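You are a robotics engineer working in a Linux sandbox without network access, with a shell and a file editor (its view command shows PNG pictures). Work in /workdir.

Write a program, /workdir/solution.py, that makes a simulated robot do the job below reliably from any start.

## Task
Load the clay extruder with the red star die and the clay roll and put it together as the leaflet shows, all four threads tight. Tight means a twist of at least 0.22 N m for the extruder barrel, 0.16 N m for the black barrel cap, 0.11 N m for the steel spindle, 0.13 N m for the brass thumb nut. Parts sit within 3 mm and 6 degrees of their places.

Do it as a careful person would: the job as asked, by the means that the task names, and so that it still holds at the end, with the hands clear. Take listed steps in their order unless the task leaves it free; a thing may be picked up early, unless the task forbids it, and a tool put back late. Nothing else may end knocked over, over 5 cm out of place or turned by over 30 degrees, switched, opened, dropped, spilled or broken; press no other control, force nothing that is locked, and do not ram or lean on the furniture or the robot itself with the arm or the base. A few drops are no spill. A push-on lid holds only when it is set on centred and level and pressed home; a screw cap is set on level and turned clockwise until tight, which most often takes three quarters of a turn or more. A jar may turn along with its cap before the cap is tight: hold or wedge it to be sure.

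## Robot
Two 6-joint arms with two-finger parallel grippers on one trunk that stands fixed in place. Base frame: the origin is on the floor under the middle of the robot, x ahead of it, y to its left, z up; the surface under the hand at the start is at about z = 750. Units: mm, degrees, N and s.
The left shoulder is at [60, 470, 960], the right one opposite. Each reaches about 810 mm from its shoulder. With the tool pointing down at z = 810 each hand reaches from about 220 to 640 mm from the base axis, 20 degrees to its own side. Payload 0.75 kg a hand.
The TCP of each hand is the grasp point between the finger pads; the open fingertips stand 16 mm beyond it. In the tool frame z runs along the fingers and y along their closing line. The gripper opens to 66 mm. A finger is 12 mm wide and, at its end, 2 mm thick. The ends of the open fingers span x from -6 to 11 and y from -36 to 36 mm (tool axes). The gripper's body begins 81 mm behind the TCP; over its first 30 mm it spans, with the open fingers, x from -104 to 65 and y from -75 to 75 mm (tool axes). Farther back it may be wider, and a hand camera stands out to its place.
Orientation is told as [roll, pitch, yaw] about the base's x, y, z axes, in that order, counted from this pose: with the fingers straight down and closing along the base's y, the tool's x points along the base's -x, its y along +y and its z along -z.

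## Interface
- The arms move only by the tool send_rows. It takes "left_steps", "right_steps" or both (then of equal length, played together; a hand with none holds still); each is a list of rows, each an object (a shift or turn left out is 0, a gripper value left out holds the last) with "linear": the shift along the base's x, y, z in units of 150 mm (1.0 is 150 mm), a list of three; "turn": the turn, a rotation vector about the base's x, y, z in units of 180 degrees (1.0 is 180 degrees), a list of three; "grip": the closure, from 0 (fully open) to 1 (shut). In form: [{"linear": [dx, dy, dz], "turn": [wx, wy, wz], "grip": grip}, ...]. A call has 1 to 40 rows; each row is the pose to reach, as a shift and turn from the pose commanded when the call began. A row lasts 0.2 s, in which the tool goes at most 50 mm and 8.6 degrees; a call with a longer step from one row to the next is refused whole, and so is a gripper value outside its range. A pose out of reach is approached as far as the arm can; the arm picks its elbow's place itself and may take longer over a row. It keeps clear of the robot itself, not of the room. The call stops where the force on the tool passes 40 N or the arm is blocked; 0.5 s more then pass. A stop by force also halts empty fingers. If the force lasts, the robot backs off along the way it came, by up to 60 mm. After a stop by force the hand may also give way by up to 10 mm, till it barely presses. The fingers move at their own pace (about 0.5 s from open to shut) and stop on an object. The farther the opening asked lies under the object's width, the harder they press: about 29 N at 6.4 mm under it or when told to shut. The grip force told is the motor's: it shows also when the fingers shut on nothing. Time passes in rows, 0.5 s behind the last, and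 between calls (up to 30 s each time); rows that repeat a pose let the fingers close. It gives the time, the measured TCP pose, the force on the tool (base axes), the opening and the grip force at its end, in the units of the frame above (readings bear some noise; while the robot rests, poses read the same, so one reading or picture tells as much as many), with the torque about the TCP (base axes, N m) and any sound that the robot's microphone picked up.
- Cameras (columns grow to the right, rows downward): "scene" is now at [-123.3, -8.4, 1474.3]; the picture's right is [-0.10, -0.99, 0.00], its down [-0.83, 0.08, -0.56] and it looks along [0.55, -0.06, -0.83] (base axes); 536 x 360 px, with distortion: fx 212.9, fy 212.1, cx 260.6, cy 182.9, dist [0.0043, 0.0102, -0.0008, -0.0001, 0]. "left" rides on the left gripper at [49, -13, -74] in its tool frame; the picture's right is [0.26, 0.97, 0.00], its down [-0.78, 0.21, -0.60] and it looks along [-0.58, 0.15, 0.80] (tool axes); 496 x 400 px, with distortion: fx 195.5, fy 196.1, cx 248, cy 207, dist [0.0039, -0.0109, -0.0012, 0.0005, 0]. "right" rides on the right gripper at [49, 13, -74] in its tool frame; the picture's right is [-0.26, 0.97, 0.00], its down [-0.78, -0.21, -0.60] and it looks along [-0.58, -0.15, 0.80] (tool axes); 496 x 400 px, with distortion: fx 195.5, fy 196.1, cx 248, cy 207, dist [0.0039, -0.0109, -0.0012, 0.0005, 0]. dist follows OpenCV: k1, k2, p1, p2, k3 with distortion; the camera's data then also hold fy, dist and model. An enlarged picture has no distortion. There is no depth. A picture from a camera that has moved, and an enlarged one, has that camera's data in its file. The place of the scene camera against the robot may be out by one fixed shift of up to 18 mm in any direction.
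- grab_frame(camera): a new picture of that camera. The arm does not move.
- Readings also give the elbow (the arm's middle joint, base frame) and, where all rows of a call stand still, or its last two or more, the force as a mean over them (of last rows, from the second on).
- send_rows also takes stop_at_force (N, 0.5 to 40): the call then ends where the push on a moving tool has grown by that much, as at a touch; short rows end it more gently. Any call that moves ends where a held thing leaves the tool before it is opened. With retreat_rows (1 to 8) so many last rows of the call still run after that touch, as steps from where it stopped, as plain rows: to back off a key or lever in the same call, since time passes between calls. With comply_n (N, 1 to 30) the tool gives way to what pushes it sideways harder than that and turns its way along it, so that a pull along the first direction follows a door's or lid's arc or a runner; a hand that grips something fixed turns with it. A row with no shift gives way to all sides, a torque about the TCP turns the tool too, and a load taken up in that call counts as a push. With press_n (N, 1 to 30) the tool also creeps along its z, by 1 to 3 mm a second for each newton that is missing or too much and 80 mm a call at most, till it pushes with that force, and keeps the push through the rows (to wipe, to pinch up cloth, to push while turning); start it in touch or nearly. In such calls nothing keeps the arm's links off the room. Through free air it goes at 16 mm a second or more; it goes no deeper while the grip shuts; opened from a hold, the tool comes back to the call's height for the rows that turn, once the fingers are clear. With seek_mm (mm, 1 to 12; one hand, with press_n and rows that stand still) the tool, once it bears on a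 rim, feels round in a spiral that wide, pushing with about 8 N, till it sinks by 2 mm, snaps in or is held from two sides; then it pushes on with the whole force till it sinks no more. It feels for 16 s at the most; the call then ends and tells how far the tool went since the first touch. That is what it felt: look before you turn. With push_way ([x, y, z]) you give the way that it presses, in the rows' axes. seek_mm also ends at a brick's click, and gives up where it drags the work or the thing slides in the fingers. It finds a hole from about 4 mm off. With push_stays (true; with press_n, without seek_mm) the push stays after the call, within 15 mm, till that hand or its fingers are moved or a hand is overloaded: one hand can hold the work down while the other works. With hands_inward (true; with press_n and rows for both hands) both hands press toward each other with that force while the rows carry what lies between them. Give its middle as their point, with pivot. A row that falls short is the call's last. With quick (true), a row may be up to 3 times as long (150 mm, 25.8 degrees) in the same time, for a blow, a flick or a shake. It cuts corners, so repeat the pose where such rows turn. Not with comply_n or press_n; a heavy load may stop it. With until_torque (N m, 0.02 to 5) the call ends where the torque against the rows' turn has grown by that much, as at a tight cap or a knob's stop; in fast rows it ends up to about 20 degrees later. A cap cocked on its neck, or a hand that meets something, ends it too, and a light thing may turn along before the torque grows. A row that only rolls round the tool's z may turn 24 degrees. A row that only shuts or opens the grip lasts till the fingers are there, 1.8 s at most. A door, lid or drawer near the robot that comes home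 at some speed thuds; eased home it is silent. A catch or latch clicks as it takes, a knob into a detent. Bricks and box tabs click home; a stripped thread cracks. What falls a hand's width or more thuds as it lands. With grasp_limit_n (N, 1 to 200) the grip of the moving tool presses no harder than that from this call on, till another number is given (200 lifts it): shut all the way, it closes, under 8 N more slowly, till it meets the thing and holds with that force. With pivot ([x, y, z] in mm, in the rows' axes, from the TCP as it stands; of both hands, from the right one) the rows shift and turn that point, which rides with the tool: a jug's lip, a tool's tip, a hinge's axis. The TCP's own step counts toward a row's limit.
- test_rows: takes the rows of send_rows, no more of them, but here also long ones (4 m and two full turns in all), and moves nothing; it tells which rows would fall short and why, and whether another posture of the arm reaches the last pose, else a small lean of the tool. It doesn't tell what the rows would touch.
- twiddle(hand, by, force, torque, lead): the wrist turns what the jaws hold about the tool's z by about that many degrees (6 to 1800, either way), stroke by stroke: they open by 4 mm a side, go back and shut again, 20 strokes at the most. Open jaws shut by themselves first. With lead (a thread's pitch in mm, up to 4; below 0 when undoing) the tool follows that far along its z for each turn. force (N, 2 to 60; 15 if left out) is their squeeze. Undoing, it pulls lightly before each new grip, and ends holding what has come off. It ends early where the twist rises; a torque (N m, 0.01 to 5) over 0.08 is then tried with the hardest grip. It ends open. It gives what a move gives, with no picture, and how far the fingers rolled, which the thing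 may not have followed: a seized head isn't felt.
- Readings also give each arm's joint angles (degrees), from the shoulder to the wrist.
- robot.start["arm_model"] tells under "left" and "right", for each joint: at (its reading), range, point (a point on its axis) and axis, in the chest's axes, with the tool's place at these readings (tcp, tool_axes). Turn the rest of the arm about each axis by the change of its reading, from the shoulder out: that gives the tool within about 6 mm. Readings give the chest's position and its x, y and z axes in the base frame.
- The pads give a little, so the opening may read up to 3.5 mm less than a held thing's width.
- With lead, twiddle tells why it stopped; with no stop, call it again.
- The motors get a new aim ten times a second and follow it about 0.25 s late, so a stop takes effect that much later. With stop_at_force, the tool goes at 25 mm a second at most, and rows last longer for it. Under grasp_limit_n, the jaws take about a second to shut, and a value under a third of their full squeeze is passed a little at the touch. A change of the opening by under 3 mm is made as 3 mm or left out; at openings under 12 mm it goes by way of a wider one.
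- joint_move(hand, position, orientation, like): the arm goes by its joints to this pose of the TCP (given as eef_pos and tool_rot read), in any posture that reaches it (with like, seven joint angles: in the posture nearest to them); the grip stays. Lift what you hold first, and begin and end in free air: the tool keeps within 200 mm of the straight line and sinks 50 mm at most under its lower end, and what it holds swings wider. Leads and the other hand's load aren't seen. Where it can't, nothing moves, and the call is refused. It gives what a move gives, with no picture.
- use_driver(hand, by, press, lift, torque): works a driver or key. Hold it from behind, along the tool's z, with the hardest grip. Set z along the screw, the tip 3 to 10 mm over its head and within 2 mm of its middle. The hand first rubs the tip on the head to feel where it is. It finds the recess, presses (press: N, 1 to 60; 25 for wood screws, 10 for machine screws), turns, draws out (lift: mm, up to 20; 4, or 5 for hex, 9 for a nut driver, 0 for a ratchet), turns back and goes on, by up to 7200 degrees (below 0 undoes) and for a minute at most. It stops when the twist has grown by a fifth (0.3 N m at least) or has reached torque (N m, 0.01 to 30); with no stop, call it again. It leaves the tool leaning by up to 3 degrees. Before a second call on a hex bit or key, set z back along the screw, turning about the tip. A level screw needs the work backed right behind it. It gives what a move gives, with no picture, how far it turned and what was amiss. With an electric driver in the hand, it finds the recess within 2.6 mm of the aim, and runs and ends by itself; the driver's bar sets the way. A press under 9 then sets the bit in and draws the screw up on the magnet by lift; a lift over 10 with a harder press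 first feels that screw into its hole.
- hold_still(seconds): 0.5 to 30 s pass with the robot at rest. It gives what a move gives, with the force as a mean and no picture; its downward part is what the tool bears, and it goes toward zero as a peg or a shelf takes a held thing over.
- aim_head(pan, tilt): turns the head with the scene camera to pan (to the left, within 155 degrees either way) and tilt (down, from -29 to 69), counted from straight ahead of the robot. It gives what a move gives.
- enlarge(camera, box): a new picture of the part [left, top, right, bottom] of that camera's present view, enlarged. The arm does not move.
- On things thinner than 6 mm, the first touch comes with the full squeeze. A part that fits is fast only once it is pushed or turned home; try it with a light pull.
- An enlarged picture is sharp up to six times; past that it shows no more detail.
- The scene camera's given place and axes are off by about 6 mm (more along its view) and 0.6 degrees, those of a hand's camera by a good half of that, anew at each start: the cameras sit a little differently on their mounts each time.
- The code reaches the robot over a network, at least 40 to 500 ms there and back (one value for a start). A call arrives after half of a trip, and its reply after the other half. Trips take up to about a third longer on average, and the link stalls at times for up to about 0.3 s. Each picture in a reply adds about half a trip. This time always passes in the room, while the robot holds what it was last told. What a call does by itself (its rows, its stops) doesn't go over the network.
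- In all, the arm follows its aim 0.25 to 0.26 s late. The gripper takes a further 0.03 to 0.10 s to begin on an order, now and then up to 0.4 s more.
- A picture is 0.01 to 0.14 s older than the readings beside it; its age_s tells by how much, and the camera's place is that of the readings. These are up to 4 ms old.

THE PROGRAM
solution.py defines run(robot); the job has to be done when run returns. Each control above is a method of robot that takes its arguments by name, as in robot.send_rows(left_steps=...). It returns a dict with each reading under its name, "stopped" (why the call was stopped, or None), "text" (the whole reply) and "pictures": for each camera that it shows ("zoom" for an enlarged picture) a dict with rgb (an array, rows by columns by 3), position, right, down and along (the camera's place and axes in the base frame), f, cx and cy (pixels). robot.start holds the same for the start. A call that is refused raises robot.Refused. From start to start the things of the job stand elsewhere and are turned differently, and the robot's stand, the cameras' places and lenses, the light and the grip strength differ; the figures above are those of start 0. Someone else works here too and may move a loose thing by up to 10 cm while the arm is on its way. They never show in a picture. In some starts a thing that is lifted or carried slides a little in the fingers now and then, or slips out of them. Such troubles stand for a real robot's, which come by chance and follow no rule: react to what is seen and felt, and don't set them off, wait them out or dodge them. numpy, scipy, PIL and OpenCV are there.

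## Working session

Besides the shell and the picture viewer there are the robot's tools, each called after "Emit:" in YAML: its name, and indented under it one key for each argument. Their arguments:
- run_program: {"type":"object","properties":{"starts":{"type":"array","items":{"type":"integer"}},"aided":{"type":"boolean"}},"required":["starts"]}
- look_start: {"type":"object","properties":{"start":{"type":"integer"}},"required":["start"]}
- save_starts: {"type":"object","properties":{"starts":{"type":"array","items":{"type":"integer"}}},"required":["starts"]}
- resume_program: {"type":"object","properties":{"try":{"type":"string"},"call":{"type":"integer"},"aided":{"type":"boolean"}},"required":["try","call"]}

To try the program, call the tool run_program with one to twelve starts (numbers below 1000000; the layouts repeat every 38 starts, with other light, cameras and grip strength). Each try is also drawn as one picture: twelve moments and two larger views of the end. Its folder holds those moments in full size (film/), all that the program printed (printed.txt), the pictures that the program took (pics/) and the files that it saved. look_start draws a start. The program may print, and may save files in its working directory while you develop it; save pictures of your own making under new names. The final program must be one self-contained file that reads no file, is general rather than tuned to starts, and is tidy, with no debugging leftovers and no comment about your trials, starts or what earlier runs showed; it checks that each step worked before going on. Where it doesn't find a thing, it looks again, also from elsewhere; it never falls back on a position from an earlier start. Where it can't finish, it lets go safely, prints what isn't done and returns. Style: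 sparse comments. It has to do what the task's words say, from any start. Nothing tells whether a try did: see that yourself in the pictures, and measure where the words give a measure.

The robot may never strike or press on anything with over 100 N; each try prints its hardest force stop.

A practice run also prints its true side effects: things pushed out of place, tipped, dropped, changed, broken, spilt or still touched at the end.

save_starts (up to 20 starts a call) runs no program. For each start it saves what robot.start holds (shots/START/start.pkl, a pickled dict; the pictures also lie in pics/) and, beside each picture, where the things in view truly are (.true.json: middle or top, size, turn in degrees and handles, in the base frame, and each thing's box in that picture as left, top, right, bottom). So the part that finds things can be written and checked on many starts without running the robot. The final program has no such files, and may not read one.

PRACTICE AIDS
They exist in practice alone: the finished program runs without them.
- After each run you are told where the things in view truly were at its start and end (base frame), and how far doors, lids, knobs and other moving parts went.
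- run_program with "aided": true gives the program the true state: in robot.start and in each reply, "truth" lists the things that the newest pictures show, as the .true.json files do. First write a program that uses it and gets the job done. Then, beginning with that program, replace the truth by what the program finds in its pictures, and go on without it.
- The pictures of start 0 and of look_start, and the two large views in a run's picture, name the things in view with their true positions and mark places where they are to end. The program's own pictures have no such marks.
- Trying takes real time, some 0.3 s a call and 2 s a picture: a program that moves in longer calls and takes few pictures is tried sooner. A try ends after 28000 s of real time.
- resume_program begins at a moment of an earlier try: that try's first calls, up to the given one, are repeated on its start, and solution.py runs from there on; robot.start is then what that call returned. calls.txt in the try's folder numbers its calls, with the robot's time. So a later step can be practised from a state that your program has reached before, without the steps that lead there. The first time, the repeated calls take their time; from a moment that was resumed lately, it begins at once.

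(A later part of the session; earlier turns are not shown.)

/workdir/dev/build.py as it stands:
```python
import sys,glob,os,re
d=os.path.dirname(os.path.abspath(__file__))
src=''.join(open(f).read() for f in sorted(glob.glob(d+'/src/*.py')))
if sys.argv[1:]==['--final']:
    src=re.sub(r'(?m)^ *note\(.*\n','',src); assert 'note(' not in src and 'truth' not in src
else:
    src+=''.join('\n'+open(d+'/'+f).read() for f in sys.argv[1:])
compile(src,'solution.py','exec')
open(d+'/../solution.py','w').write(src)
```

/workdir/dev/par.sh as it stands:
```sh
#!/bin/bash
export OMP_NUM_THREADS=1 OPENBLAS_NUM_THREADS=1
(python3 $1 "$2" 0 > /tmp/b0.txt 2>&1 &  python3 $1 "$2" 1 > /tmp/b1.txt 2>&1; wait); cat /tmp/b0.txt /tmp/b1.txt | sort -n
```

```bash
cd /workdir/dev; cat src/80_job.py
```

```text
# ---------------------------------------------------------------- the job

class Step:
    """Heights are those of the part's foot over the stand's: where it enters, is let go and ends.

    Fingers that come within `rim` of the axis land on the host. `slips` long strokes finish a slow-rising thread."""

    def __init__(self, kind, host, focus, entry, rest, seat, turns=0, torque=0.0, twists=(), slips=0, rim=0.0):
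        self.kind, self.host, self.focus, self.rim = kind, host, block_corners(*focus), rim
        self.entry, self.rest, self.seat = entry, rest, seat
        self.turns, self.torque, self.twists, self.slips = turns, torque, twists, slips
        self.period = 90 if kind is HANDLE else kind.period


LEANS = (0, -15, 15, -28, -40, -52, -62, -75, -90)
STEPS = [Step(DIE, STAND, (-22, 22, -22, 22, 0, 19), 74, 66, 66, rim=23),
         Step(BARREL, DIE, (-20, 20, -20, 20, 65, 93), 84, 68, 62.2, 3, 0.22, grips(52, 13, 7, LEANS)),
         Step(CLAY, BARREL, (-15, 15, -15, 15, 50, 57), 154, 115, 84, rim=23),
         Step(PISTON, BARREL, (-15, 15, -15, 15, 10, 25), 154, 141.5, 140),
         Step(CAP, BARREL, (-25, 25, -25, 25, 18, 41), 154, 149, 143, 3, 0.16, grips(48, 18, 9, LEANS)),
         Step(SPINDLE, CAP, (-16, 16, -16, 16, 36, 73), 183, 170.6, 164.6, 4, 0.11, grips(30, 43, 6, LEANS)),
         Step(HANDLE, SPINDLE, (-56, 56, -12, 12, 0, 13), 236.5, 213.5, 213.5),
         Step(NUT, SPINDLE, (-14, 14, -14, 14, 0, 14), 236.5, 231, 225, 6, 0.13, grips(27, 9, 5, LEANS), 3),
         Step(SLIDE, STAND, (-56, 56, -28, 28, 0, 17), 21, 12, 12)]
FOCUS = {STAND: block_corners(-35, 35, -30, 30, 55, 76), **{step.kind: step.focus for step in STEPS}}
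STANDING = (0.2, 0.2, 2.5, 4, 4, 0.5)
RAILS = block_corners(-62, 62, -62, 62, 0, 22)
SLIDE_END = pose((0, -15, 0), (0, 0, 90))
SLIDE_WAYS = (((-80, 28), (-80, 8), (-45, 8), (-12, 8), (0, 0)), ((-98, 28), (-98, 15), (-45, 15), (7, 15), (0, 0)))


def hues(view, T):
    """The log ratios red/green and green/blue over a patch round this pose."""
    return tones(view.sample(view.project(carry(T, plane_grid((9, 9), 1.0, 0.0)))))[1:]


def groping(count, height):
    """Moves (x, y, z, twist) for a part caught at that height: a hop to the next spot of a spiral, and a rub there."""
    x, y = 1.05 * np.sqrt(count - 1) * np.array([np.cos(2.4 * count), np.sin(2.4 * count)])
    hop = [(x, y, height + z, 0) for z in (4, 4, 2, 0, -2)] if count > 1 else []
    turns = np.linspace(0, 2 * np.pi, 17)[1:]
    sway = 2.5 * np.sqrt(np.abs(np.sin(turns / 2)))
    z, twist = max(height - 4.5, -4), min(3 + count, 6)
    return hop + [(x + r * np.cos(1.5 * a), y + r * np.sin(1.5 * a), z, twist * np.sin(2 * a))
                  for r, a in zip(sway, turns)]


class Job(Hands):
    def __init__(self, robot):
        super().__init__(robot)
        self.square = self.to_turn = 0.0
        self.free_torques, self.tried, self.unseen = [], [], []

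    def goal(self, kind, height):
        return self.room.places[STAND] @ shift(z=height) @ (SLIDE_END if kind is SLIDE else spin(2, self.square))

    def turned(self, tools, angle, centre=None):
        centre = self.room.places[STAND][:3, 3] if centre is None else centre
        return pose(centre) @ spin(2, angle) @ pose(-centre) @ tools

    # ------------------------------------------------------------ planning

    def placings(self, arm, grip, step):
        """How the arm can bring a part in this grip to its place, or None."""
        solids = self.room.obstacles(arm, [step.kind], parked=True)
        places = self.goal(step.kind, step.rest) @ spin(2, np.arange(0, 360, step.period or 6))
        tools = places @ grip.tool
        if step.kind is SLIDE:
            paths = np.array([[T @ shift(x, 0, z) @ grip.tool for x, z in way] for T, way in zip(places, SLIDE_WAYS)])
            return self.stance(arm, grip, np.concatenate([paths, raised_by(tools, 8, 30)[:, None]], 1), solids, (0, 5))
        paths = np.stack([shift(z=step.entry - step.rest + 18) @ tools, tools, raised_by(tools, 20, 40)], 1)
        twisting = awkwardness(arm.postures(self.turned(tools, -45))).min(-1) if step.turns else 0.0
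        return self.stance(arm, grip, paths, solids, 0.5 * np.minimum(twisting, 4))

    def ways_to_pick(self, place, choices):
        """(cost, stance) for each of the choices (cost, arm, grip) that can take a thing there, best first."""
        ways = [(cost, self.pickings(arm, grip, place)) for cost, arm, grip in choices]
        return sorted([(cost + stance.cost, stance) for cost, stance in ways if stance], key=first)

    def plan(self, step):
        """How to take the part, and where to put it down first if it cannot go straight to its place."""
        kind, place = step.kind, self.room.places[step.kind]
        anyhow = [(grip.cost + self.tried.count((arm, grip)), arm, grip) for arm in self.arms for grip in kind.grips]
        placings = [(cost, self.placings(arm, grip, step)) for cost, arm, grip in anyhow if grip not in kind.spare]
        finals = sorted([(cost + 2 * s.cost, s.arm, s.grip) for cost, s in placings if s], key=first)
        if not finals:
            raise Trouble(f"neither hand can put the {kind.name} in its place")
        best = min([(cost, stance, None) for cost, stance in self.ways_to_pick(place, finals)],
                   key=first, default=(np.inf, None, None))
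        firsts = self.ways_to_pick(place, anyhow)[:8] if best[0] > finals[0][0] + 9 else []
        for extra, between in self.restings(kind) if firsts else ():
            downs = self.ways_to_pick(between, [(cost + extra + 4, s.arm, s.grip) for cost, s in firsts])
            if downs and downs[0][0] + finals[0][0] + 1 < best[0]:
                cost, down = downs[0]
                nexts = self.ways_to_pick(between, finals[:14])
                cost += nexts[0][0] if nexts else 60
                if cost < best[0]:
                    best = (cost, next(s for _, s in firsts if (s.arm, s.grip) == (down.arm, down.grip)), down)
        if best[1] is None:
            raise Trouble(f"neither hand can take the {kind.name}")
        note("plan", kind, best[0], finals[0][0], best[1].arm.name, best[1].grip.pitch, best[1].grip.tool[:3, 3], best[2] and best[2].tools[-1][:3, 3])
        return best[1:]

    def strokes(self, step):
        """The arm and grip with the longest easy stroke: a stance whose poses run clockwise."""
        best = None
        for arm, grip in itertools.product(self.arms, step.twists):
            solids = self.room.obstacles(arm, [step.kind], parked=True)
            tools = self.goal(step.kind, step.seat) @ spin(2, -np.arange(0, 360, 5)) @ grip.tool
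            high = shift(z=step.rest - step.seat) @ tools
            postures = [arm.postures(T).swapaxes(0, 1) for T in (tools, high, raised_by(high, 20, 40))]
            for q, upper, away in zip(*postures):
                cost = np.maximum.reduce([awkwardness(q), awkwardness(upper), awkwardness(away)])
                cost[~(np.abs(np.roll(q, -1, 0) - q).max(1) < 14)] = np.inf
                good = np.isfinite(cost)
                if good.any():
                    cost[good] += np.where(self.room.arm_gaps(arm, q[good], grip.opening, solids) > 0.5, 0, np.inf)
                for count in (25, 19, 15, 11, 8, 6):
                    runs = (np.arange(72)[:, None] + np.arange(count)) % 72
                    total = cost[runs].max(1) + grip.cost / 2 + 45 / count + self.tried.count((arm, grip))
                    if total.min() < (np.inf if best is None else best.cost):
                        run = runs[total.argmin()]
                        best = Stance(arm, grip, total.min(), tools[run], q[run])
        if best is None:
            raise Trouble(f"neither hand can turn the {step.kind.name}")
        note("strokes", best.arm.name, best.grip.pitch, best.cost, 5 * len(best.tools) - 5, best.joints[0], best.joints[-1])
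        return best

    # ------------------------------------------------------------ looking at the assembly

    def find_axis(self, arm, kind, near):
        """Looks at a part of the assembly and moves the whole to where that is seen."""
        self.viewpoint(arm, kind, FOCUS[kind], near)
        place, middle = self.room.places[kind], FOCUS[kind].mean(0)
        support, seen = self.look(arm, kind, [place], 7, FOCUS[kind]).find(kind.shape, [place], 7, STANDING)
        if support < 0.45:
            raise Trouble(f"the {kind.name} is not where it should be")
        self.move_assembly(shift(*(carry(seen, middle) - carry(place, middle))[:2]))

    def find_rails(self, arm, near):
        """Fits the stand's foot, and makes sure at which end of the rails the stop is."""
        self.viewpoint(arm, STAND, RAILS, near)
        stand = self.room.places[STAND]
        look = self.look(arm, STAND, [stand], 9, RAILS)
        support, seen = look.find(STAND.shape, [stand @ spin(2, yaw) for yaw in (0, -2, 2, -4, 4)], 7, STANDING)
        if support < 0.45:
            raise Trouble("the stand's rails are not to be seen")
        self.move_assembly(seen @ inv(stand))
        if self.perched is None and faces_back(look.view, look.screens, seen):
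            self.room.places[STAND] = seen @ spin(2, 180)
            raise Trouble("the stand faces the other way")

    def find_square(self, arm):
        """Sees how the spindle's square is turned."""
        look = self.look(arm, SPINDLE, [self.room.places[SPINDLE]], 2, SQUARE.corners)
        _, place = look.fit(SPINDLE.shape, self.room.places[SPINDLE], (0.2, 0.2, 0.2, 1, 1, 1), (1.5, 0.8, 0.45))
        fits = [look.fit(SQUARE, place @ spin(2, yaw), (0.1, 0.1, 8, 0.6, 0.6, 0.6), (1, 0.6, 0.4, 0.25, 0.25))
                for yaw in range(0, 90, 6)]
        support, seen = max(fits, key=first)
        note("square", support, wrap(heading((inv(self.goal(SPINDLE, 0)) @ seen)[:3, 0]), 90), heading(seen[:3, 0]), truth(self, SPINDLE))
        if support > 0.6:
            self.square += wrap(heading((inv(self.goal(SPINDLE, 0)) @ seen)[:3, 0]), 90)

    def find_slide(self):
        """(support, pose) of the slide near the rails, by what it hides of the stand and the board."""
        place = self.room.places[STAND]
        look = self.look(self.head, STAND, [place], 25, RAILS)
        look.screens = self.room.things([STAND, SLIDE])
        view, stand = look.view, look.find(STAND.shape, [place], 5, STANDING)[1]
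        points = carry(stand, plane_grid((70, 115), 1.0, 13.0)).reshape(-1, 3)
        on_board = (np.abs(carry(inv(self.board.frame), points)[:, :2]) < BOARD_HALF - 12).all(1)
        points = points[on_board & in_sight(view, points, look.screens + [(STAND.shape, stand)])]
        pale = view.sample(view.project(points)[None], paints(view.rgb, self.board.colour(view))["pale"])[0]

        def covered(T):
            return pale[SLIDE.shape.hides(carry(inv(T), points), carry(inv(T), view.eye), -0.6)]

        seen = stand @ shift(z=12) @ SLIDE_END
        along, aside = [shift(x) for x in range(-45, 10)], [shift(y=y) for y in range(-8, 9)]
        turns, finely = spin(2, np.arange(-12, 12.1, 1.5)), [shift(x / 2) for x in range(-8, 9)]
        for moves in (along, turns, aside, turns, aside, finely):
            seen = max((seen @ move for move in moves), key=lambda T: np.sum(covered(T) - 0.4))
        return covered(seen).sum() / max(len(covered(seen)), 500), place @ inv(stand) @ seen

    def seen_in_place(self, step):
        """(support, pose) of a part on the assembly by the scene camera; clay and piston are told by colour alone."""
        kind, goal = step.kind, self.goal(step.kind, step.seat)
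        if kind is SLIDE:
            return self.find_slide()
        if kind in (CLAY, PISTON):
            barrel = self.room.places[BARREL]
            red, yellow = hues(self.look(self.head, BARREL, [barrel], 0).view, barrel @ shift(z=92))
            return np.mean((yellow > red / 5.5) & (yellow < red) if kind is CLAY else yellow >= red), goal
        goal = self.room.places[kind] if kind in self.built else goal
        turns = range(0, kind.period or 1, 5)
        guesses = [goal @ pose((0, 0, z), (0, 0, yaw)) for z in (0, -2, 2, 4, 6, 8, 10, 12) for yaw in turns]
        look = self.look(self.head, kind, guesses, 5)
        support, seen = look.find(kind.shape, guesses, 1.5, (0.5, 0.5, 3, 0.7, 0.7, 2))
        return support * np.mean(hues(look.view, seen @ shift(z=18))[0] > 0.15) if kind is DIE else support, seen

    def check_not_fallen(self, kind, found, least=0.6):
        """A part that should be in its place but is more clearly found elsewhere is loose again."""
        note("fallen?", kind, found[0], least)
        if found[0] > least:
            self.built.remove(kind)
            self.room.places[kind] = found[1]
            raise Trouble(f"the {kind.name} did not stay in its place")

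    def inspect(self, step):
        """Checks that a part which the hand has left is in its place."""
        kind = step.kind
        self.survey()
        support, seen = self.seen_in_place(step)
        off = inv(self.goal(kind, step.seat)) @ seen
        note("inspect", kind, support, off[:3, 3], heading(off[:, 0]), truth(self, kind))
        askew = kind is SLIDE and (not -2.2 < off[0, 3] < 4 or abs(off[1, 3]) > 3.5 or abs(heading(off[:, 0])) > 6)
        if support < 0.5:
            self.check_not_fallen(kind, self.seek(kind))
            self.unseen.append(kind)
        elif askew or off[2, 3] > {DIE: 5.5, HANDLE: 6.5}.get(kind, np.inf):
            self.built.remove(kind)
            self.room.places[kind], self.perched = seen, kind if off[0, 3] > -38 else None
            raise Trouble(f"the {kind.name} is not seated")

    def take_stock(self, step):
        """After a mishap the part may have fallen off its place, or into it."""
        kind, survey = step.kind, self.survey()
        if kind in self.built:
            support = self.seen_in_place(step)[0]
            found = self.seek(kind) if support < 0.6 else survey.find(kind)
            self.check_not_fallen(kind, found, min(support + 0.1, 0.6) if step.turns else 0.6)
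        elif kind is not self.perched and survey.scores.get(kind, 0.0) < 0.6:
            support, seen = self.seen_in_place(step)
            note("in place?", kind, support)
            if support > 0.66:
                self.count_in(step, seen if kind is HANDLE else self.goal(kind, step.seat))

    def count_in(self, step, place):
        self.built.append(step.kind)
        self.room.places[step.kind] = place @ shift(z=step.seat - (inv(self.room.places[STAND]) @ place)[2, 3])
        self.to_turn, self.free_torques = 360.0 * step.turns, []

    # ------------------------------------------------------------ putting in

    def placing(self, arm, grip, step):
        stance = self.placings(arm, grip, step)
        if stance is None:
            raise Trouble(f"the {step.kind.name} cannot be put in place as it is held")
        return stance

    def fetch(self, step):
        """Takes the part in a grip in which it can go in, by way of the board if need be; gives the arm."""
        kind = step.kind
        for _ in range(4):
            score = self.survey().scores.get(kind, 0.0)
            if kind is not self.perched and score < (0.55 if len(self.tried) > 1 else 0.3):
                score, place = self.seek(kind)
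                if score < 0.35:
                    raise Trouble(f"the {kind.name} is nowhere to be seen")
                self.room.places[kind] = place
            taking, down = self.plan(step)
            self.tried.append((taking.arm, taking.grip))
            if down is None and kind is SLIDE:
                self.make_way(taking.arm)
                self.find_rails(taking.arm, self.placing(taking.arm, taking.grip, step).joints[0])
            self.pick(taking)
            if down is None:
                return taking.arm
            self.put_down(down)
        raise Trouble(f"no good grip on the {kind.name} was found")

    def bring(self, arm, step):
        """Takes the held part to just before its place; gives the tool's poses on the way in."""
        if step.kind is not SLIDE:
            self.find_axis(arm, step.host, self.placing(arm, arm.held, step).joints[0])
        if step.kind is HANDLE:
            self.find_square(arm)
        stance = self.placing(arm, arm.held, step)
        note("placing", stance.cost, stance.joints[1])
        self.go(arm, stance.joints[0])
        self.check_hold(arm)
        return stance.tools[:-1] @ inv(stance.grip.tool) @ arm.held.tool

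    def insert(self, arm, tool, depth):
        """Lowers the held part by `depth` to the tool's pose, groping where it catches; gives that pose as felt."""
        foot = inv(arm.held.tool)[:3, 3]

        def off():
            return carry(arm.tool, foot) - carry(tool, foot)

        for above, stride in ((8, 6), (4, 3)):
            if off()[2] > depth + above + 1:
                arm.line(nudged(tool, (0, 0, depth + above)), stride)
        arm.settle(nudged(tool, (0, 0, depth + 2.5)), 0.9, foot)
        note("over", off(), turn_between(tool, arm.tool))
        catches, lowest = 0, off()[2]
        home, inside = min(depth / 4, 3), 4 if arm.held.kind is HANDLE else max(depth - 5, 4)
        while lowest > 1.2 and catches < (1 if lowest < home else 2 if lowest < 2.5 else 4 if lowest < inside else 14):
            if catches:
                moves = groping(catches, lowest)
            else:
                moves = [(0, 0, z, 0) for z in np.linspace(lowest, max(lowest - 7, -3), 4)[1:]]
            arm.trace([nudged(tool, move[:3], move[3] * UP, carry(tool, foot)) for move in moves])
            note("down", catches, off(), turn_between(tool, arm.tool), arm.reading("force"))
            if off()[2] > max(lowest - 1.5, 1.2):
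                catches += 1
                continue
            lowest = off()[2]
            if catches:
                tool = nudged(tool, off() * [0.8, 0.8, 0], turn_between(tool, arm.tool) * UP, carry(tool, foot))
            catches = 0
        return tool

    @staticmethod
    def let_settle(arm):
        """Opens the fingers for a moment, so that the part lies flat on what is under it."""
        arm.relax()
        arm.follow([arm.width + 7, 0])
        if not arm.held.fits(arm.width):
            raise Trouble(f"the fingers lost the {arm.held.kind.name}")

    @staticmethod
    def draw_out(arm, way):
        for T in way[:-1][1::-1]:
            arm.line(T, 8)

    def push_slide(self, arm, way):
        """Takes the slide in just over the rails, sets it down and pushes it to the stop midway between them."""
        stand, foot = self.room.places[STAND], inv(arm.held.tool)[:3, 3]
        aside, onward = stand[:3, 0], stand[:3, 1]
        for number, T in enumerate(way[1:4]):
            arm.line(T, 7)
            if (T - arm.tool)[:3, 3] @ onward > 9:
                self.draw_out(arm, way)
                raise Trouble("the slide catches on its way in")
            if number < 2:
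                arm.settle(T, 1.8, foot, 0.5)
        lift = way[3][2, 3] - way[4][2, 3]
        tool = self.insert(arm, nudged(way[3], -lift * UP), lift - 3.5)
        self.let_settle(arm)
        reached = steer = 0.0
        for pushed in range(0, 34, 4):
            shares = np.r_[np.linspace(0, 1, 9)[1:], 1]
            sways = steer + 1.5 * np.sin(2 * np.pi * shares) * (pushed < 8)
            arm.trace([nudged(tool, (pushed + 4 * share) * onward + sway * aside - 2 * UP)
                       for share, sway in zip(shares, sways)])
            before, reached = reached, (arm.tool - tool)[:3, 3] @ onward
            steer = np.clip(steer - 0.9 * (inv(stand) @ arm.carried)[0, 3], -3.5, 3.5)
            note("slide", pushed + 4, reached, (inv(self.room.places[STAND]) @ arm.carried)[:3, 3], arm.reading("force"), truth(self, SLIDE))
            if pushed and reached < min(before + 1.5, pushed - 5):
                break
        arm.trace(2 * [nudged(tool, (reached + 5.5) * onward + steer * aside - UP)])
        return way[-1]

    def is_in(self, arm, step, goal, depth):
        """Whether the part in the fingers has gone far enough to be let go."""
        if step.kind is not SLIDE:
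            self.measure_hold(arm, 0.22 if step.kind is PISTON else 0.1)
        off = inv(goal) @ arm.carried
        tilt = angle_between(off[:3, 2], UP)
        note("rest", off[:3, 3], tilt, truth(self, step.kind))
        if step.kind is SLIDE and abs(off[0, 3]) > 10:
            return False
        return off[2, 3] < np.clip(0.48 * depth, 3.5, 6) and tilt < 11 and arm.held.fits(arm.width)

    def put_in(self, arm, step):
        kind = step.kind
        for _ in range(3):
            way, depth = self.bring(arm, step), step.entry - step.rest
            fingers = carry(arm.held.tool, hand_points(arm.width)[0])
            short = depth - fingers[norm(fingers[:, :2]) < step.rim, 2].min(initial=depth)
            note("short", short)
            if kind is SLIDE:
                tool = self.push_slide(arm, way)
            else:
                tool = self.insert(arm, shift(z=short) @ way[-1], depth - short)
                arm.relax()
            goal = tool @ inv(arm.held.tool)
            if self.is_in(arm, step, goal, depth - short):
                break
            self.draw_out(arm, way)
        else:
            raise Trouble(f"the {kind.name} does not go in")
        width, middle = arm.width + 9 if kind is PISTON else arm.held.opening, carry(arm.carried, kind.shape.middle)
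        arm.held = None
        self.count_in(step, goal)
        if step.turns:
            self.room.places[kind] = goal
            self.start_thread(arm, middle)
        elif kind is SLIDE:
            arm.grip(width)
        self.let_go(arm, width)

    # ------------------------------------------------------------ screwing

    def swing_path(self, arm, q, tool, start, end, centre=None):
        """Postures for the tool turned about the assembly's axis, as far as the arm can follow."""
        path = []
        for T in self.turned(tool, np.linspace(start, end, int(abs(end - start) / 7.6) + 2)[1:], centre):
            last, q = q, arm.posture_near(T, q)
            if not (np.isfinite(awkwardness(q)) and np.abs(q - last).max() < 30):
                break
            path.append(q)
        return path or [arm.joints]

    def start_thread(self, arm, centre):
        """Turns the part a little in the grip that brought it, as far as there is room."""
        before = arm.tool
        path = [arm.joints] + self.swing_path(arm, arm.joints, shift(z=-2) @ before, 0, -75, centre)
        gaps = self.room.arm_gaps(arm, path, arm.width + 16, self.room.obstacles(arm, self.built))
        arm.follow(path[:np.r_[gaps < min(gaps[0] - 1, 4), True].argmax()])
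        self.to_turn += turn_between(before, arm.tool)[2]

    def thread_height(self, step):
        return step.seat + (step.rest - step.seat) * max(self.to_turn, 0) / (360 * step.turns)

    def turns_due(self, step, span, slip, felt):
        """Long strokes while the thread is known to run free, then short ones till the twist is felt."""
        while self.to_turn > -25 or not self.tight(step, felt):
            if self.to_turn < -500:
                self.to_turn = 0.0
                raise Trouble(f"the {step.kind.name} does not get tight")
            yield min(self.to_turn - 20, span) if self.to_turn > 40 and felt[-1] < step.torque else 10.0
        yield from step.slips * [min(span, slip)]

    def screw(self, step):
        kind, stance = step.kind, self.strokes(step)
        arm, grip, span = stance.arm, stance.grip, 5.0 * (len(stance.tools) - 1)
        self.tried.append((arm, grip))
        self.make_way(arm)
        arm.grip(grip.opening)
        start = inv(self.goal(kind, step.seat)) @ stance.tools[0]
        self.room.places[kind] = self.goal(kind, self.thread_height(step))
        self.find_axis(arm, kind, stance.joints[0])
        tool = self.room.places[kind] @ start
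        self.go(arm, arm.line_path(raised_by(tool, 20, 40), stance.joints[0], 99)[-1])
        arm.line(raised_by(tool, 3, 3), 8)
        arm.settle(tool, 2.0, upright=0.6)
        angle, lift, felt = 0.0, 0.0, [0.0, 0.0]
        for turn in self.turns_due(step, span, min(25 + 0.6 * abs(grip.pitch), 50), felt):
            path = []
            if angle == 0 or angle + turn > span:
                tool = self.goal(kind, self.thread_height(step) + lift) @ start
                path = self.swing_path(arm, arm.joints, tool, -angle, 0)
                path, angle = [grip.opening] + path + path[-1:] + [0], 0.0
            q = path[-2] if path else arm.joints
            turning = self.swing_path(arm, q, shift(z=-1.5) @ tool, -angle, -angle - turn)
            arm.follow(path + turning + 2 * turning[-1:])
            if not grip.fits(arm.width):
                raise Trouble(f"the {kind.name} is not between the fingers")
            angle, self.to_turn = angle + turn, self.to_turn - turn
            off = (arm.tool - self.turned(self.goal(kind, self.thread_height(step)) @ start, -angle))[:3, 3]
            if path:
                lift = np.clip(lift - 0.4 * off[2], -5, 5)
            if self.to_turn < -25 and norm(off[:2]) > 10:
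                break  # so tight that the stand goes along
            torque = arm.reading("ft_torque")[2]
            felt.append(torque - np.median(self.free_torques) if len(self.free_torques) > 2 else 0.0)
            if felt[-1] < 0.4 * step.torque + 0.03 and self.to_turn > -80:
                self.free_torques.append(torque)
            note("stroke", self.to_turn, arm.width, torque, felt[-1], off, truth(self, kind, arm.name) if self.to_turn < 25 else "")
        arm.grip(grip.opening)
        self.let_go(arm, grip.opening)
        self.to_turn, self.room.places[kind] = 0.0, self.goal(kind, step.seat)
        if kind is SPINDLE:
            self.find_axis(arm, kind, arm.joints)
            self.find_square(arm)

    def tight(self, step, felt):
        """Whether the last torques, less the arm's own friction, show a tight thread. They ebb before they are read."""
        needed = step.torque
        return (felt[-1] > 2 * needed + 0.15 or (len(felt) > 5 and np.mean(felt[-4:]) > needed + 0.04)
                or (len(felt) > 12 and np.mean(felt[-10:]) > 0.6 * needed and max(felt[-10:]) > needed + 0.03)
                or (self.to_turn < -300 and np.mean(felt[-25:]) > 0.35 * needed))

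    def finish(self, step):
        """Does a step, anew after each mishap."""
        def attempt(again):
            if again:
                self.free_hands()
                self.take_stock(step)
            if step.kind not in self.built:
                self.put_in(self.fetch(step), step)
            if step.turns:
                self.screw(step)
            self.inspect(step)

        self.tried, self.blanks = [], []
        retrying(attempt, range(9))


def run(robot):
    job, to_do = Job(robot), list(STEPS)
    try:
        job.get_ready()
        while to_do:
            job.finish(to_do[0])
            del to_do[0]
        if job.unseen:
            print(f"All steps were made, but not seen in place: {', '.join(kind.name for kind in job.unseen)}.")
        else:
            print("The extruder is loaded and put together.")
    except Trouble as trouble:
        print(f"Stopped, because {trouble}. Not done: {', '.join(step.kind.name for step in to_do)}.")
    if job.room is not None:
        with contextlib.suppress(Trouble):
            job.free_hands()
```

```bash
cd /workdir/dev; time Q=1 ./par.sh ksim.py "range(20)" | cut -c1-200; rm -f s0??.pkl v0??_survey.jpg
```

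```text
0 (500,30,y-90) sw66 17s
1 (550,-20,y-90) sw61 12s
2 (500,-70,y-90) sw62 12s
3 (500,130,y-90) sw67 18s
4 (500,30,y-90) sw72 18s
5 (550,30,y-90) sw57 11s
6 (500,30,y-90) sw74 18s
7 (477,-37,y77) sw63 15s
8 (550,80,y-90) sw70 18s
9 (550,80,y-90) rol:r-60(9) <see roll 0.23@measure_hold64> sw61 26s
10 (500,-70,y-90) rol:l-60(7) <see roll 0.23@measure_hold64> sw69 18s
11 (442,-337,y-169) sw72 46s
12 (550,18,y-74) sw65 19s
13 (514,102,y-73) sw76 29s
14 (500,30,y-90) sw67 16s
15 (550,80,y-90) sw62 13s
16 (600,30,y-90) rol:l-60(7) <see roll 0.23@measure_hold64> sw71 22s
17 (500,80,y-90) sw69 17s
18 (550,-20,y-90) sw61 11s
19 (550,-20,y-90) sw58 10s
real	3m16.:00s
user	6m2.341s
sys	0m0.208s
```

```bash
cd /workdir/dev; cat t15.py t16.py dev.py hooks.py; cat src/40_parts.py
```

```text
import traceback
_note=note
def note(*a):
    if a[0]=='TROUBLE': a=a+('/'.join(f"{f.name}" for f in traceback.extract_tb(a[1].__traceback__)[2:]),type(a[1]).__name__)
    _note(*a)
_init,_finish,_ready=Job.__init__,Job.finish,Job.get_ready
def _i(self,robot): JOB[0]=self; _init(self,robot)
def _f(self,step):
    note('absent',step.kind,self.seen_in_place(step)[0])
    _finish(self,step); save(self,step.kind.name.split()[-1])
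def _g(self): _ready(self); save(self,'start')
Job.__init__,Job.finish,Job.get_ready=_i,_f,_g
_run=run
def run(robot):
    _run(robot); h=JOB[0]; note('END',*[truth(h,s.kind) for s in STEPS])
def run(robot):
    src=os.getcwd().split('_')[-1]
    h=cont(robot,f'046_{src}/cap'); h.blanks=[]
    step=STEPS[5]; h.tried=[]
    arm=h.fetch(step)
    way=h.bring(arm,step)
    S=h.room.places[STAND]; back=h.board.frame[:3,0]; side=h.board.frame[:3,1]
    T=nudged(way[0],back*70-side*25)
    arm.line(T); arm.line(nudged(T,(0,0,-25))); arm.grip(60); arm.held=None
    h.count_in(step,h.goal(SPINDLE,step.rest)); h.let_go(arm,60)
    note('dropped',truth(h,SPINDLE,arm.name))
    try:
        for s in STEPS[5:6]: h.finish(s)
    except Trouble as t: print('stopped',t)
    h.free_hands(); note('END',*[truth(h,s.kind) for s in STEPS])
NAMES={STAND:'extruder stand',DIE:'red star die',BARREL:'extruder barrel',CLAY:'red clay roll',PISTON:'brass piston',CAP:'black barrel cap',SPINDLE:'steel spindle',HANDLE:'orange handle bar',NUT:'brass thumb nut',SLIDE:'white catch slide',BLUE_DIE:'blue round die',YELLOW_DIE:'yellow square die'}
JOB=[None]; PICS=[0]; _SV=[]
def true_place(link,board,kind):
    t=link.truth[NAMES[kind]]; T=truth_pose(link,board,NAMES[kind])
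    if kind is SLIDE: T=T@spin(2,90)
    tilt=t.get('tilt',0)
    if tilt>60: T=T@spin(1,-tilt if kind is SPINDLE else tilt)
    return T@pose(-kind.shape.middle)
def truth(h,kind,cam='scene'):
    if not h.link.robot.start.get('truth'): return ''
    h.link.truth.pop(NAMES[kind],None); h.link.shoot(cam); t=h.link.truth.get(NAMES[kind]); s=h.link.truth['extruder stand']
    return 'unseen' if t is None else f"T({t['centre'][0]-s['centre'][0]:.0f},{t['centre'][1]-s['centre'][1]:.0f}) z{t['foot_top_z'][0]-760:.0f}-{t['foot_top_z'][1]-760:.0f} yaw{t['yaw']:.0f} tilt{t['tilt']}"
def note(*a):
    h=JOB[0]
    if a[0]=='survey':
        k,sc,T=a[1:]; d=''
        if T is not None and NAMES[k] in getattr(h.link,'truth',{}):
            e=norm((carry(T,k.shape.middle)-carry(true_place(h.link,h.board,k),k.shape.middle))); d=f'[{e:.0f}]' if e>4 else ''
        _SV.append(f"{k.name.split()[-1][:3]}{sc:.2f}{d}"); return
    if _SV: log('survey',*_SV); _SV.clear()
    log(f"{getattr(h.link,'count',0)}|{h.link.state['time_s']:.0f}" if h else '',*[x.name if isinstance(x,Kind) else x for x in a])
def snap(view,items,tag,screens=()):
    cv2.imwrite(f'v{PICS[0]:03d}_{tag}.jpg',overlay(view,items,screens=screens)[...,::-1]); PICS[0]+=1
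import sys
_look,_find=Hands.look,Look.find
def _l(self,camera,kind,*a,**k):
    L=_look(self,camera,kind,*a,**k); L.kind=kind; L.n=PICS[0]; PICS[0]+=1; L.by=sys._getframe(1).f_code.co_name; L.finds=[]
    v=copy.copy(L.view); L.plain=v
    if L.by in('find_square','seen_in_place'): cv2.imwrite(f'v{L.n:03d}_{kind.name.split()[-1]}.jpg',v.rgb[...,::-1]); dump((v,L.screens,kind,L.by,L.across,L.axes,[],dict(self.room.places)),f'v{L.n:03d}.pkl')
    L.places=dict(self.room.places)
    return L
def _fi(L,shape,guesses,span,spread):
    s,T=_find(L,shape,guesses,span,spread)
    if hasattr(L,'n'):
        kind=next(k for k in (L.kind,*NAMES) if k.shape is shape)
        note('look',f'v{L.n}',kind,round(s,2),*(['wide'] if len(guesses)>20 else [turn_between(guesses[0],T).round(1)]),(carry(T,shape.middle)-carry(guesses[0],shape.middle)).round(1))
        L.finds.append((kind,np.array(guesses[:40]),span,spread,s,T))
        best=max(L.finds,key=lambda f:f[4])
        cv2.imwrite(f'v{L.n:03d}_{L.kind.name.split()[-1]}.jpg',overlay(L.view,[(best[0].shape,best[5])],screens=L.screens)[...,::-1])
        dump((L.plain,L.screens,L.kind,L.by,L.across,L.axes,L.finds,L.places),f'v{L.n:03d}.pkl')
    return s,T
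Hands.look,Look.find=_l,_fi
_Sinit=Survey.__init__
def _si(self,room,view,wood):
    _Sinit(self,room,view,wood); cv2.imwrite(f'v{PICS[0]:03d}_survey.jpg',view.rgb[...,::-1]); dump((copy.copy(view).__dict__.__class__({k:v for k,v in view.__dict__.items() if k not in('shading','fields')}),wood,room.frame,list(room.fixed),dict(room.places),list(JOB[0].built) if JOB[0] else [],getattr(JOB[0].link,'truth',None) if JOB[0] else None),f's{PICS[0]:03d}.pkl'); PICS[0]+=1
Survey.__init__=_si
def save(h,name): dump((h.link,h),name+'.pkl'); note('SAVED',name)
def cont(robot,f):
    h=resume(robot,'/workdir/runs/'+f+'.pkl')[1]; JOB[0]=h; return h
import pickle, time, os
np.set_printoptions(precision=2,suppress=True,linewidth=200)
_LOG=open('log.txt','w')
def log(*a):
    print(*[round(x,2) if isinstance(x,float) else x for x in a],file=_LOG,flush=True)
_call=Link.call
def _c(self,name,**k):
    self.count=getattr(self,'count',0)+1
    r=_call(self,name,**k)
    if 'truth' in r:
        self.truth=getattr(self,'truth',{t['name']:t for t in self.robot.start.get('truth',[])}); self.truth.update({t['name']:t for t in r['truth']})
    if r.get('stopped') or name in('twiddle',): log('   #',self.count,name,'stopped:',r.get('stopped'))
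    extra=[l for l in r['text'].split('\n') if not l.startswith(('left_','right_','chest','head','time_s','taken')) and 'times;' not in l and 'stops so far' not in l and not l.startswith('stopped') and 'joints allow' not in l]
    if extra: log('   #',self.count,name,extra)
    return r
Link.call=_c
def _gs(self):
    d=dict(self.__dict__); d.pop('robot'); d['state']={k:v for k,v in d['state'].items() if k!='pictures'}; return d
Link.__getstate__=_gs
class _P(pickle.Pickler):
    def persistent_id(self,o):
        if isinstance(o,(Kind,Solid)): return next((n for n,v in globals().items() if v is o and n.isupper()),None)
        return o.__name__ if isinstance(o,type) and globals().get(o.__name__) is o else None
    def reducer_override(self,o):
        t=type(o)
        if not isinstance(o,(type,tuple)) and globals().get(t.__name__) is t and t.__module__==__name__:
            st=o.__getstate__(); return (object.__new__,(t,),st)
        return NotImplemented
def dump(o,n):
    with open(n,'wb') as f: _P(f).dump(o)
def load(n):
    u=type('U',(pickle.Unpickler,),{'persistent_load':lambda s,i:globals()[i]})(open(n,'rb')); return u.load()
def resume(robot,f):
    st=load(f); link=st[0]; link.robot=robot; link.state.update(robot.start); link.count=getattr(link,'count',0)
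    return st
def truth_pose(link,board,name):
    b=link.truth['extruder ware board']; t=link.truth[name]
    W=board.frame@inv(pose([b['centre'][0],b['centre'][1],760],(0,0,b['yaw']+90)))
    return W@pose(t['centre'],(0,0,t['yaw']))
def overlay(view,items,scale=1,screens=()):
    im=cv2.resize(view.rgb,None,fx=scale,fy=scale,interpolation=cv2.INTER_CUBIC)
    for k,(shape,T) in enumerate(items):
        uv=drawn(shape,T,view,screens)[1]
        for p in (uv+.5)*scale-.5: cv2.circle(im,(int(p[0]*16),int(p[1]*16)),18,[(0,255,255),(255,0,255),(0,255,0)][k%3],-1,cv2.LINE_AA,4)
    return im


# ---------------------------------------------------------------- the parts, each with z up as assembled

class Grip:
    """The fingers close along the part's y, on its point (x, 0, height), and their tips reach beyond that point."""

    def __init__(self, width, height, reach, pitch, x=0.0, cost=0.0, frame=np.eye(4), play=16):
        self.width, self.pitch, self.cost = width, pitch, cost
        self.opening = min(Arm.OPEN, width + play)
        self.kind = None
        self.tool = (frame @ shift(x, 0, height) @ spin(1, pitch) @ TOOL_DOWN
                     @ shift(-2.5 * abs(np.sin(np.radians(pitch))), 0, reach - FINGER_TIP))

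    def measured(self, tool, place):
        """This grip as it has come out."""
        grip = copy.copy(self)
        grip.tool = inv(place) @ tool
        return grip

    def slip(self, other):
        """How far the part moves from this grip to the other."""
        corners = self.kind.shape.corners
        return norm(carry(self.tool @ inv(other.tool), corners) - corners).max()

    def fits(self, width):
        return abs(width - self.width + 1.2) < 2.8


class Kind:
    """A part. Rests are the tilts at which it can lie; spare grips serve only to move it to a handier spot."""

    def __init__(self, name, shape, colour, rests, grips=(), spare=(), period=0, squeeze=200.0):
        self.name, self.shape, self.colour = name, shape, colour
        self.grips, self.spare = [*grips, *spare], spare
        self.period, self.squeeze = period, squeeze
        self.rests = [self.resting(tilt) for tilt in rests]
        self.turns = spin(2, np.arange(0, 360, period or 15))
        for grip in self.grips:
            grip.kind = self

    def lyings(self, spot, rests):
        """Poses with the middle at that spot, turned every way."""
        turns = [spin(2, yaw) @ rest for rest in rests for yaw in (
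            [0] if self.upright(rest) else np.arange(0, self.period or 360, 6))]
        return [pose(spot - carry(T, self.shape.middle)) @ T for T in turns]

    def distance(self, A, B):
        return norm(carry(A, self.shape.middle) - carry(B, self.shape.middle))

    def upright(self, T):
        """Whether this is a round thing that stands on an end."""
        return abs(T[2, 2]) > 0.99 and not self.period

    def resting(self, tilt):
        T = spin(1, tilt) @ pose(-self.shape.middle)
        return shift(z=-carry(T, self.shape.corners)[:, 2].min()) @ T


def grips(width, height, reach, pitches, cost=0.0, x=0.0, best=0):
    """A fan of grips; leaning ones sit higher, so that the fingertips stay level."""
    return [Grip(width, height + 3 * abs(np.sin(np.radians(2 * pitch))), reach, pitch, x,
                 cost + abs(abs(pitch) - best) / 30) for pitch in pitches]


def from_below(width, height):
    """Grips on a part that is upside down; the leaning ones can lay it on its side."""
    return [Grip(width, height, 5, pitch, cost=3) for pitch in (132, -141, 180)]


FINGER_TIP = 16.0
FROM_ABOVE = (0, -15, 15, -28, 28, -40, -52)
LEANING = (-28, -40, -52)
ACROSS = (-90, 90, -75, 75, -60, 60, -105, 105, -120, 120)
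SLANTING = (-45, 45, -135, 135)

STAND = Kind("stand", Shape(
    [(20, 62, 74), (7, 12, 52, 49), (7, 12, 52, -49)],
    [(-79.6, 79.6, -60, 60, 0, 12), (-59.7, 59.7, -28, 28, 52, 62), (28, 34, -40.5, 40.5, 12, 17),
     (-34, -28, -40.5, 40.5, 12, 17), (-34, 34, 40.5, 46, 12, 19.5)],
    [circle(11.7, 74), circle(10.2, 72.5)], 2), "green", [0], period=360)
DIE = Kind("red star die", Shape([(18.6, 8, 18), (9.6, 0, 8)]), "red", [0, 180, 90, 42],
           grips(37, 14, 5, FROM_ABOVE), grips(37, 13, 7, ACROSS, 2, best=90) + from_below(37, 10))
BARREL = Kind("barrel", Shape([(26, 0, 26), (18, 26, 92)], marks=[circle(20.9, 0), circle(14.7, 92)]), "grey",
              [97, 0, 180], grips(36, 50, 10, ACROSS, best=80) + grips(36, 72, 10, ACROSS, 0.7, best=80)
              + grips(36, 78, 10, FROM_ABOVE, 0.5) + grips(36, 66, 5, SLANTING + (-90, 90), 3, best=90))
CLAY = Kind("clay roll", Shape([(13.9, 2, 54), (12, 0, 56)], marks=[circle(12, 0), circle(12, 56)], rims=False),
            "clay", [0, 90], grips(28, 48, 6, FROM_ABOVE) + grips(28, 38, 8, ACROSS, 1, best=75), squeeze=4.0)
PISTON = Kind("piston", Shape([(14.5, 0, 12), (7, 12, 24)]), "brass", [0, 90, 112, 180],
              grips(14, 19, 5, (0, -15, 15, 28)) + grips(14, 19.5, 5, LEANING, x=2.5),
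              grips(29, 7, 7, ACROSS, 2, best=90) + grips(29, 5, 7, LEANING, 2, best=90) + from_below(29, 5))
CAP = Kind("barrel cap", Shape([(23.9, 0, 33), (10.9, 33, 40)], [], [circle(6.8, 40), circle(18.8, 0)], 0.8), "black",
           [0, 90, 180], grips(48, 22, 9, FROM_ABOVE) + grips(48, 18, 10, ACROSS, 2, best=90), from_below(48, 18))
SPINDLE = Kind("spindle", Shape([(4.5, 0, 37), (14.9, 37, 49), (5.6, 49, 59), (2.9, 59, 72)]), "grey", [90, -90],
               grips(30, 43, 8, ACROSS + SLANTING, best=75),
               grips(30, 43, 8, (-38, 38, -142, 142), 2, best=75)
               + grips(9, 27, 6, (-90, 90, -65, 65, -115, 115), 7, best=90)
               + [Grip(12, 12, 3, 0, cost=2, frame=shift(z=43) @ spin(0, side), play=30) for side in (-90, 90)])
HANDLE = Kind("handle bar", Shape([], [(-55, 55, -11, 11, 0, 12.3)], [rectangle(-5.4, 5.4, -5.4, 5.4, 12.3)], 1.2),
              "orange", [0], [grip for pitches, cost, x in (
                  ((0, -15, 15, 28, 34), 0, 0), ((-28,), 1, 0), ((28, 34), 1.5, -18), ((34,), 3, -32), ((-40,), 4, -18),
                  ((-40, -52), 6, -32), ((-52,), 9, -42)) for grip in grips(22, 7, 5, pitches, cost, x)], period=180)
NUT = Kind("thumb nut", Shape([(13.2, 0, 13)], marks=[circle(3.3, 13), circle(4.5, 0)]), "brass", [0, 90, 180],
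           grips(27, 7.5, 5, FROM_ABOVE), grips(27, 6.5, 7, ACROSS, 2, best=90) + from_below(27, 4))
SLIDE = Kind("catch slide", Shape([], [(-55.2, 55.2, -27, 27, 0, 16.3)], [rectangle(-51.2, 51.2, -23, 23, 16)], 2.4),
             "white", [0], [grip for pitches, cost in (((-28, -40), 0), ((-46,), 1), ((-52,), 4))
                            for grip in grips(54, 10.5, 5, pitches, cost, -46)],
             grips(54, 9, 5, FROM_ABOVE), period=180)
BLUE_DIE = Kind("blue die", DIE.shape, "blue", [0])
YELLOW_DIE = Kind("yellow die", DIE.shape, "yellow", [0])
BRIDGE = Solid([STAND.shape.pieces[k] for k in (0, 1, 2, 4)])
SQUARE_CORNERS, SQUARE_EDGES = tapered_square((4.9, 49), (4.9, 58), (3.1, 60.6))
SQUARE = detail(Solid([SQUARE_CORNERS, drum_corners(2.9, 59, 72)]),
                Shape([], [(-5, 5, -5, 5, 49, 61)], SQUARE_EDGES, rims=False))
LOOKALIKES = {PISTON: NUT, NUT: PISTON}
LOOSE = (SLIDE, HANDLE, BLUE_DIE, YELLOW_DIE, DIE, CLAY, CAP, BARREL, NUT, PISTON, SPINDLE)
```

```bash
cd /workdir/dev; python3 build.py hooks.py dev.py t15.py && wc -l ../solution.py; df -h /workdir | tail -1
```

```text
2466 ../solution.py
/dev/vda        252G   43G   39G  53% /
```

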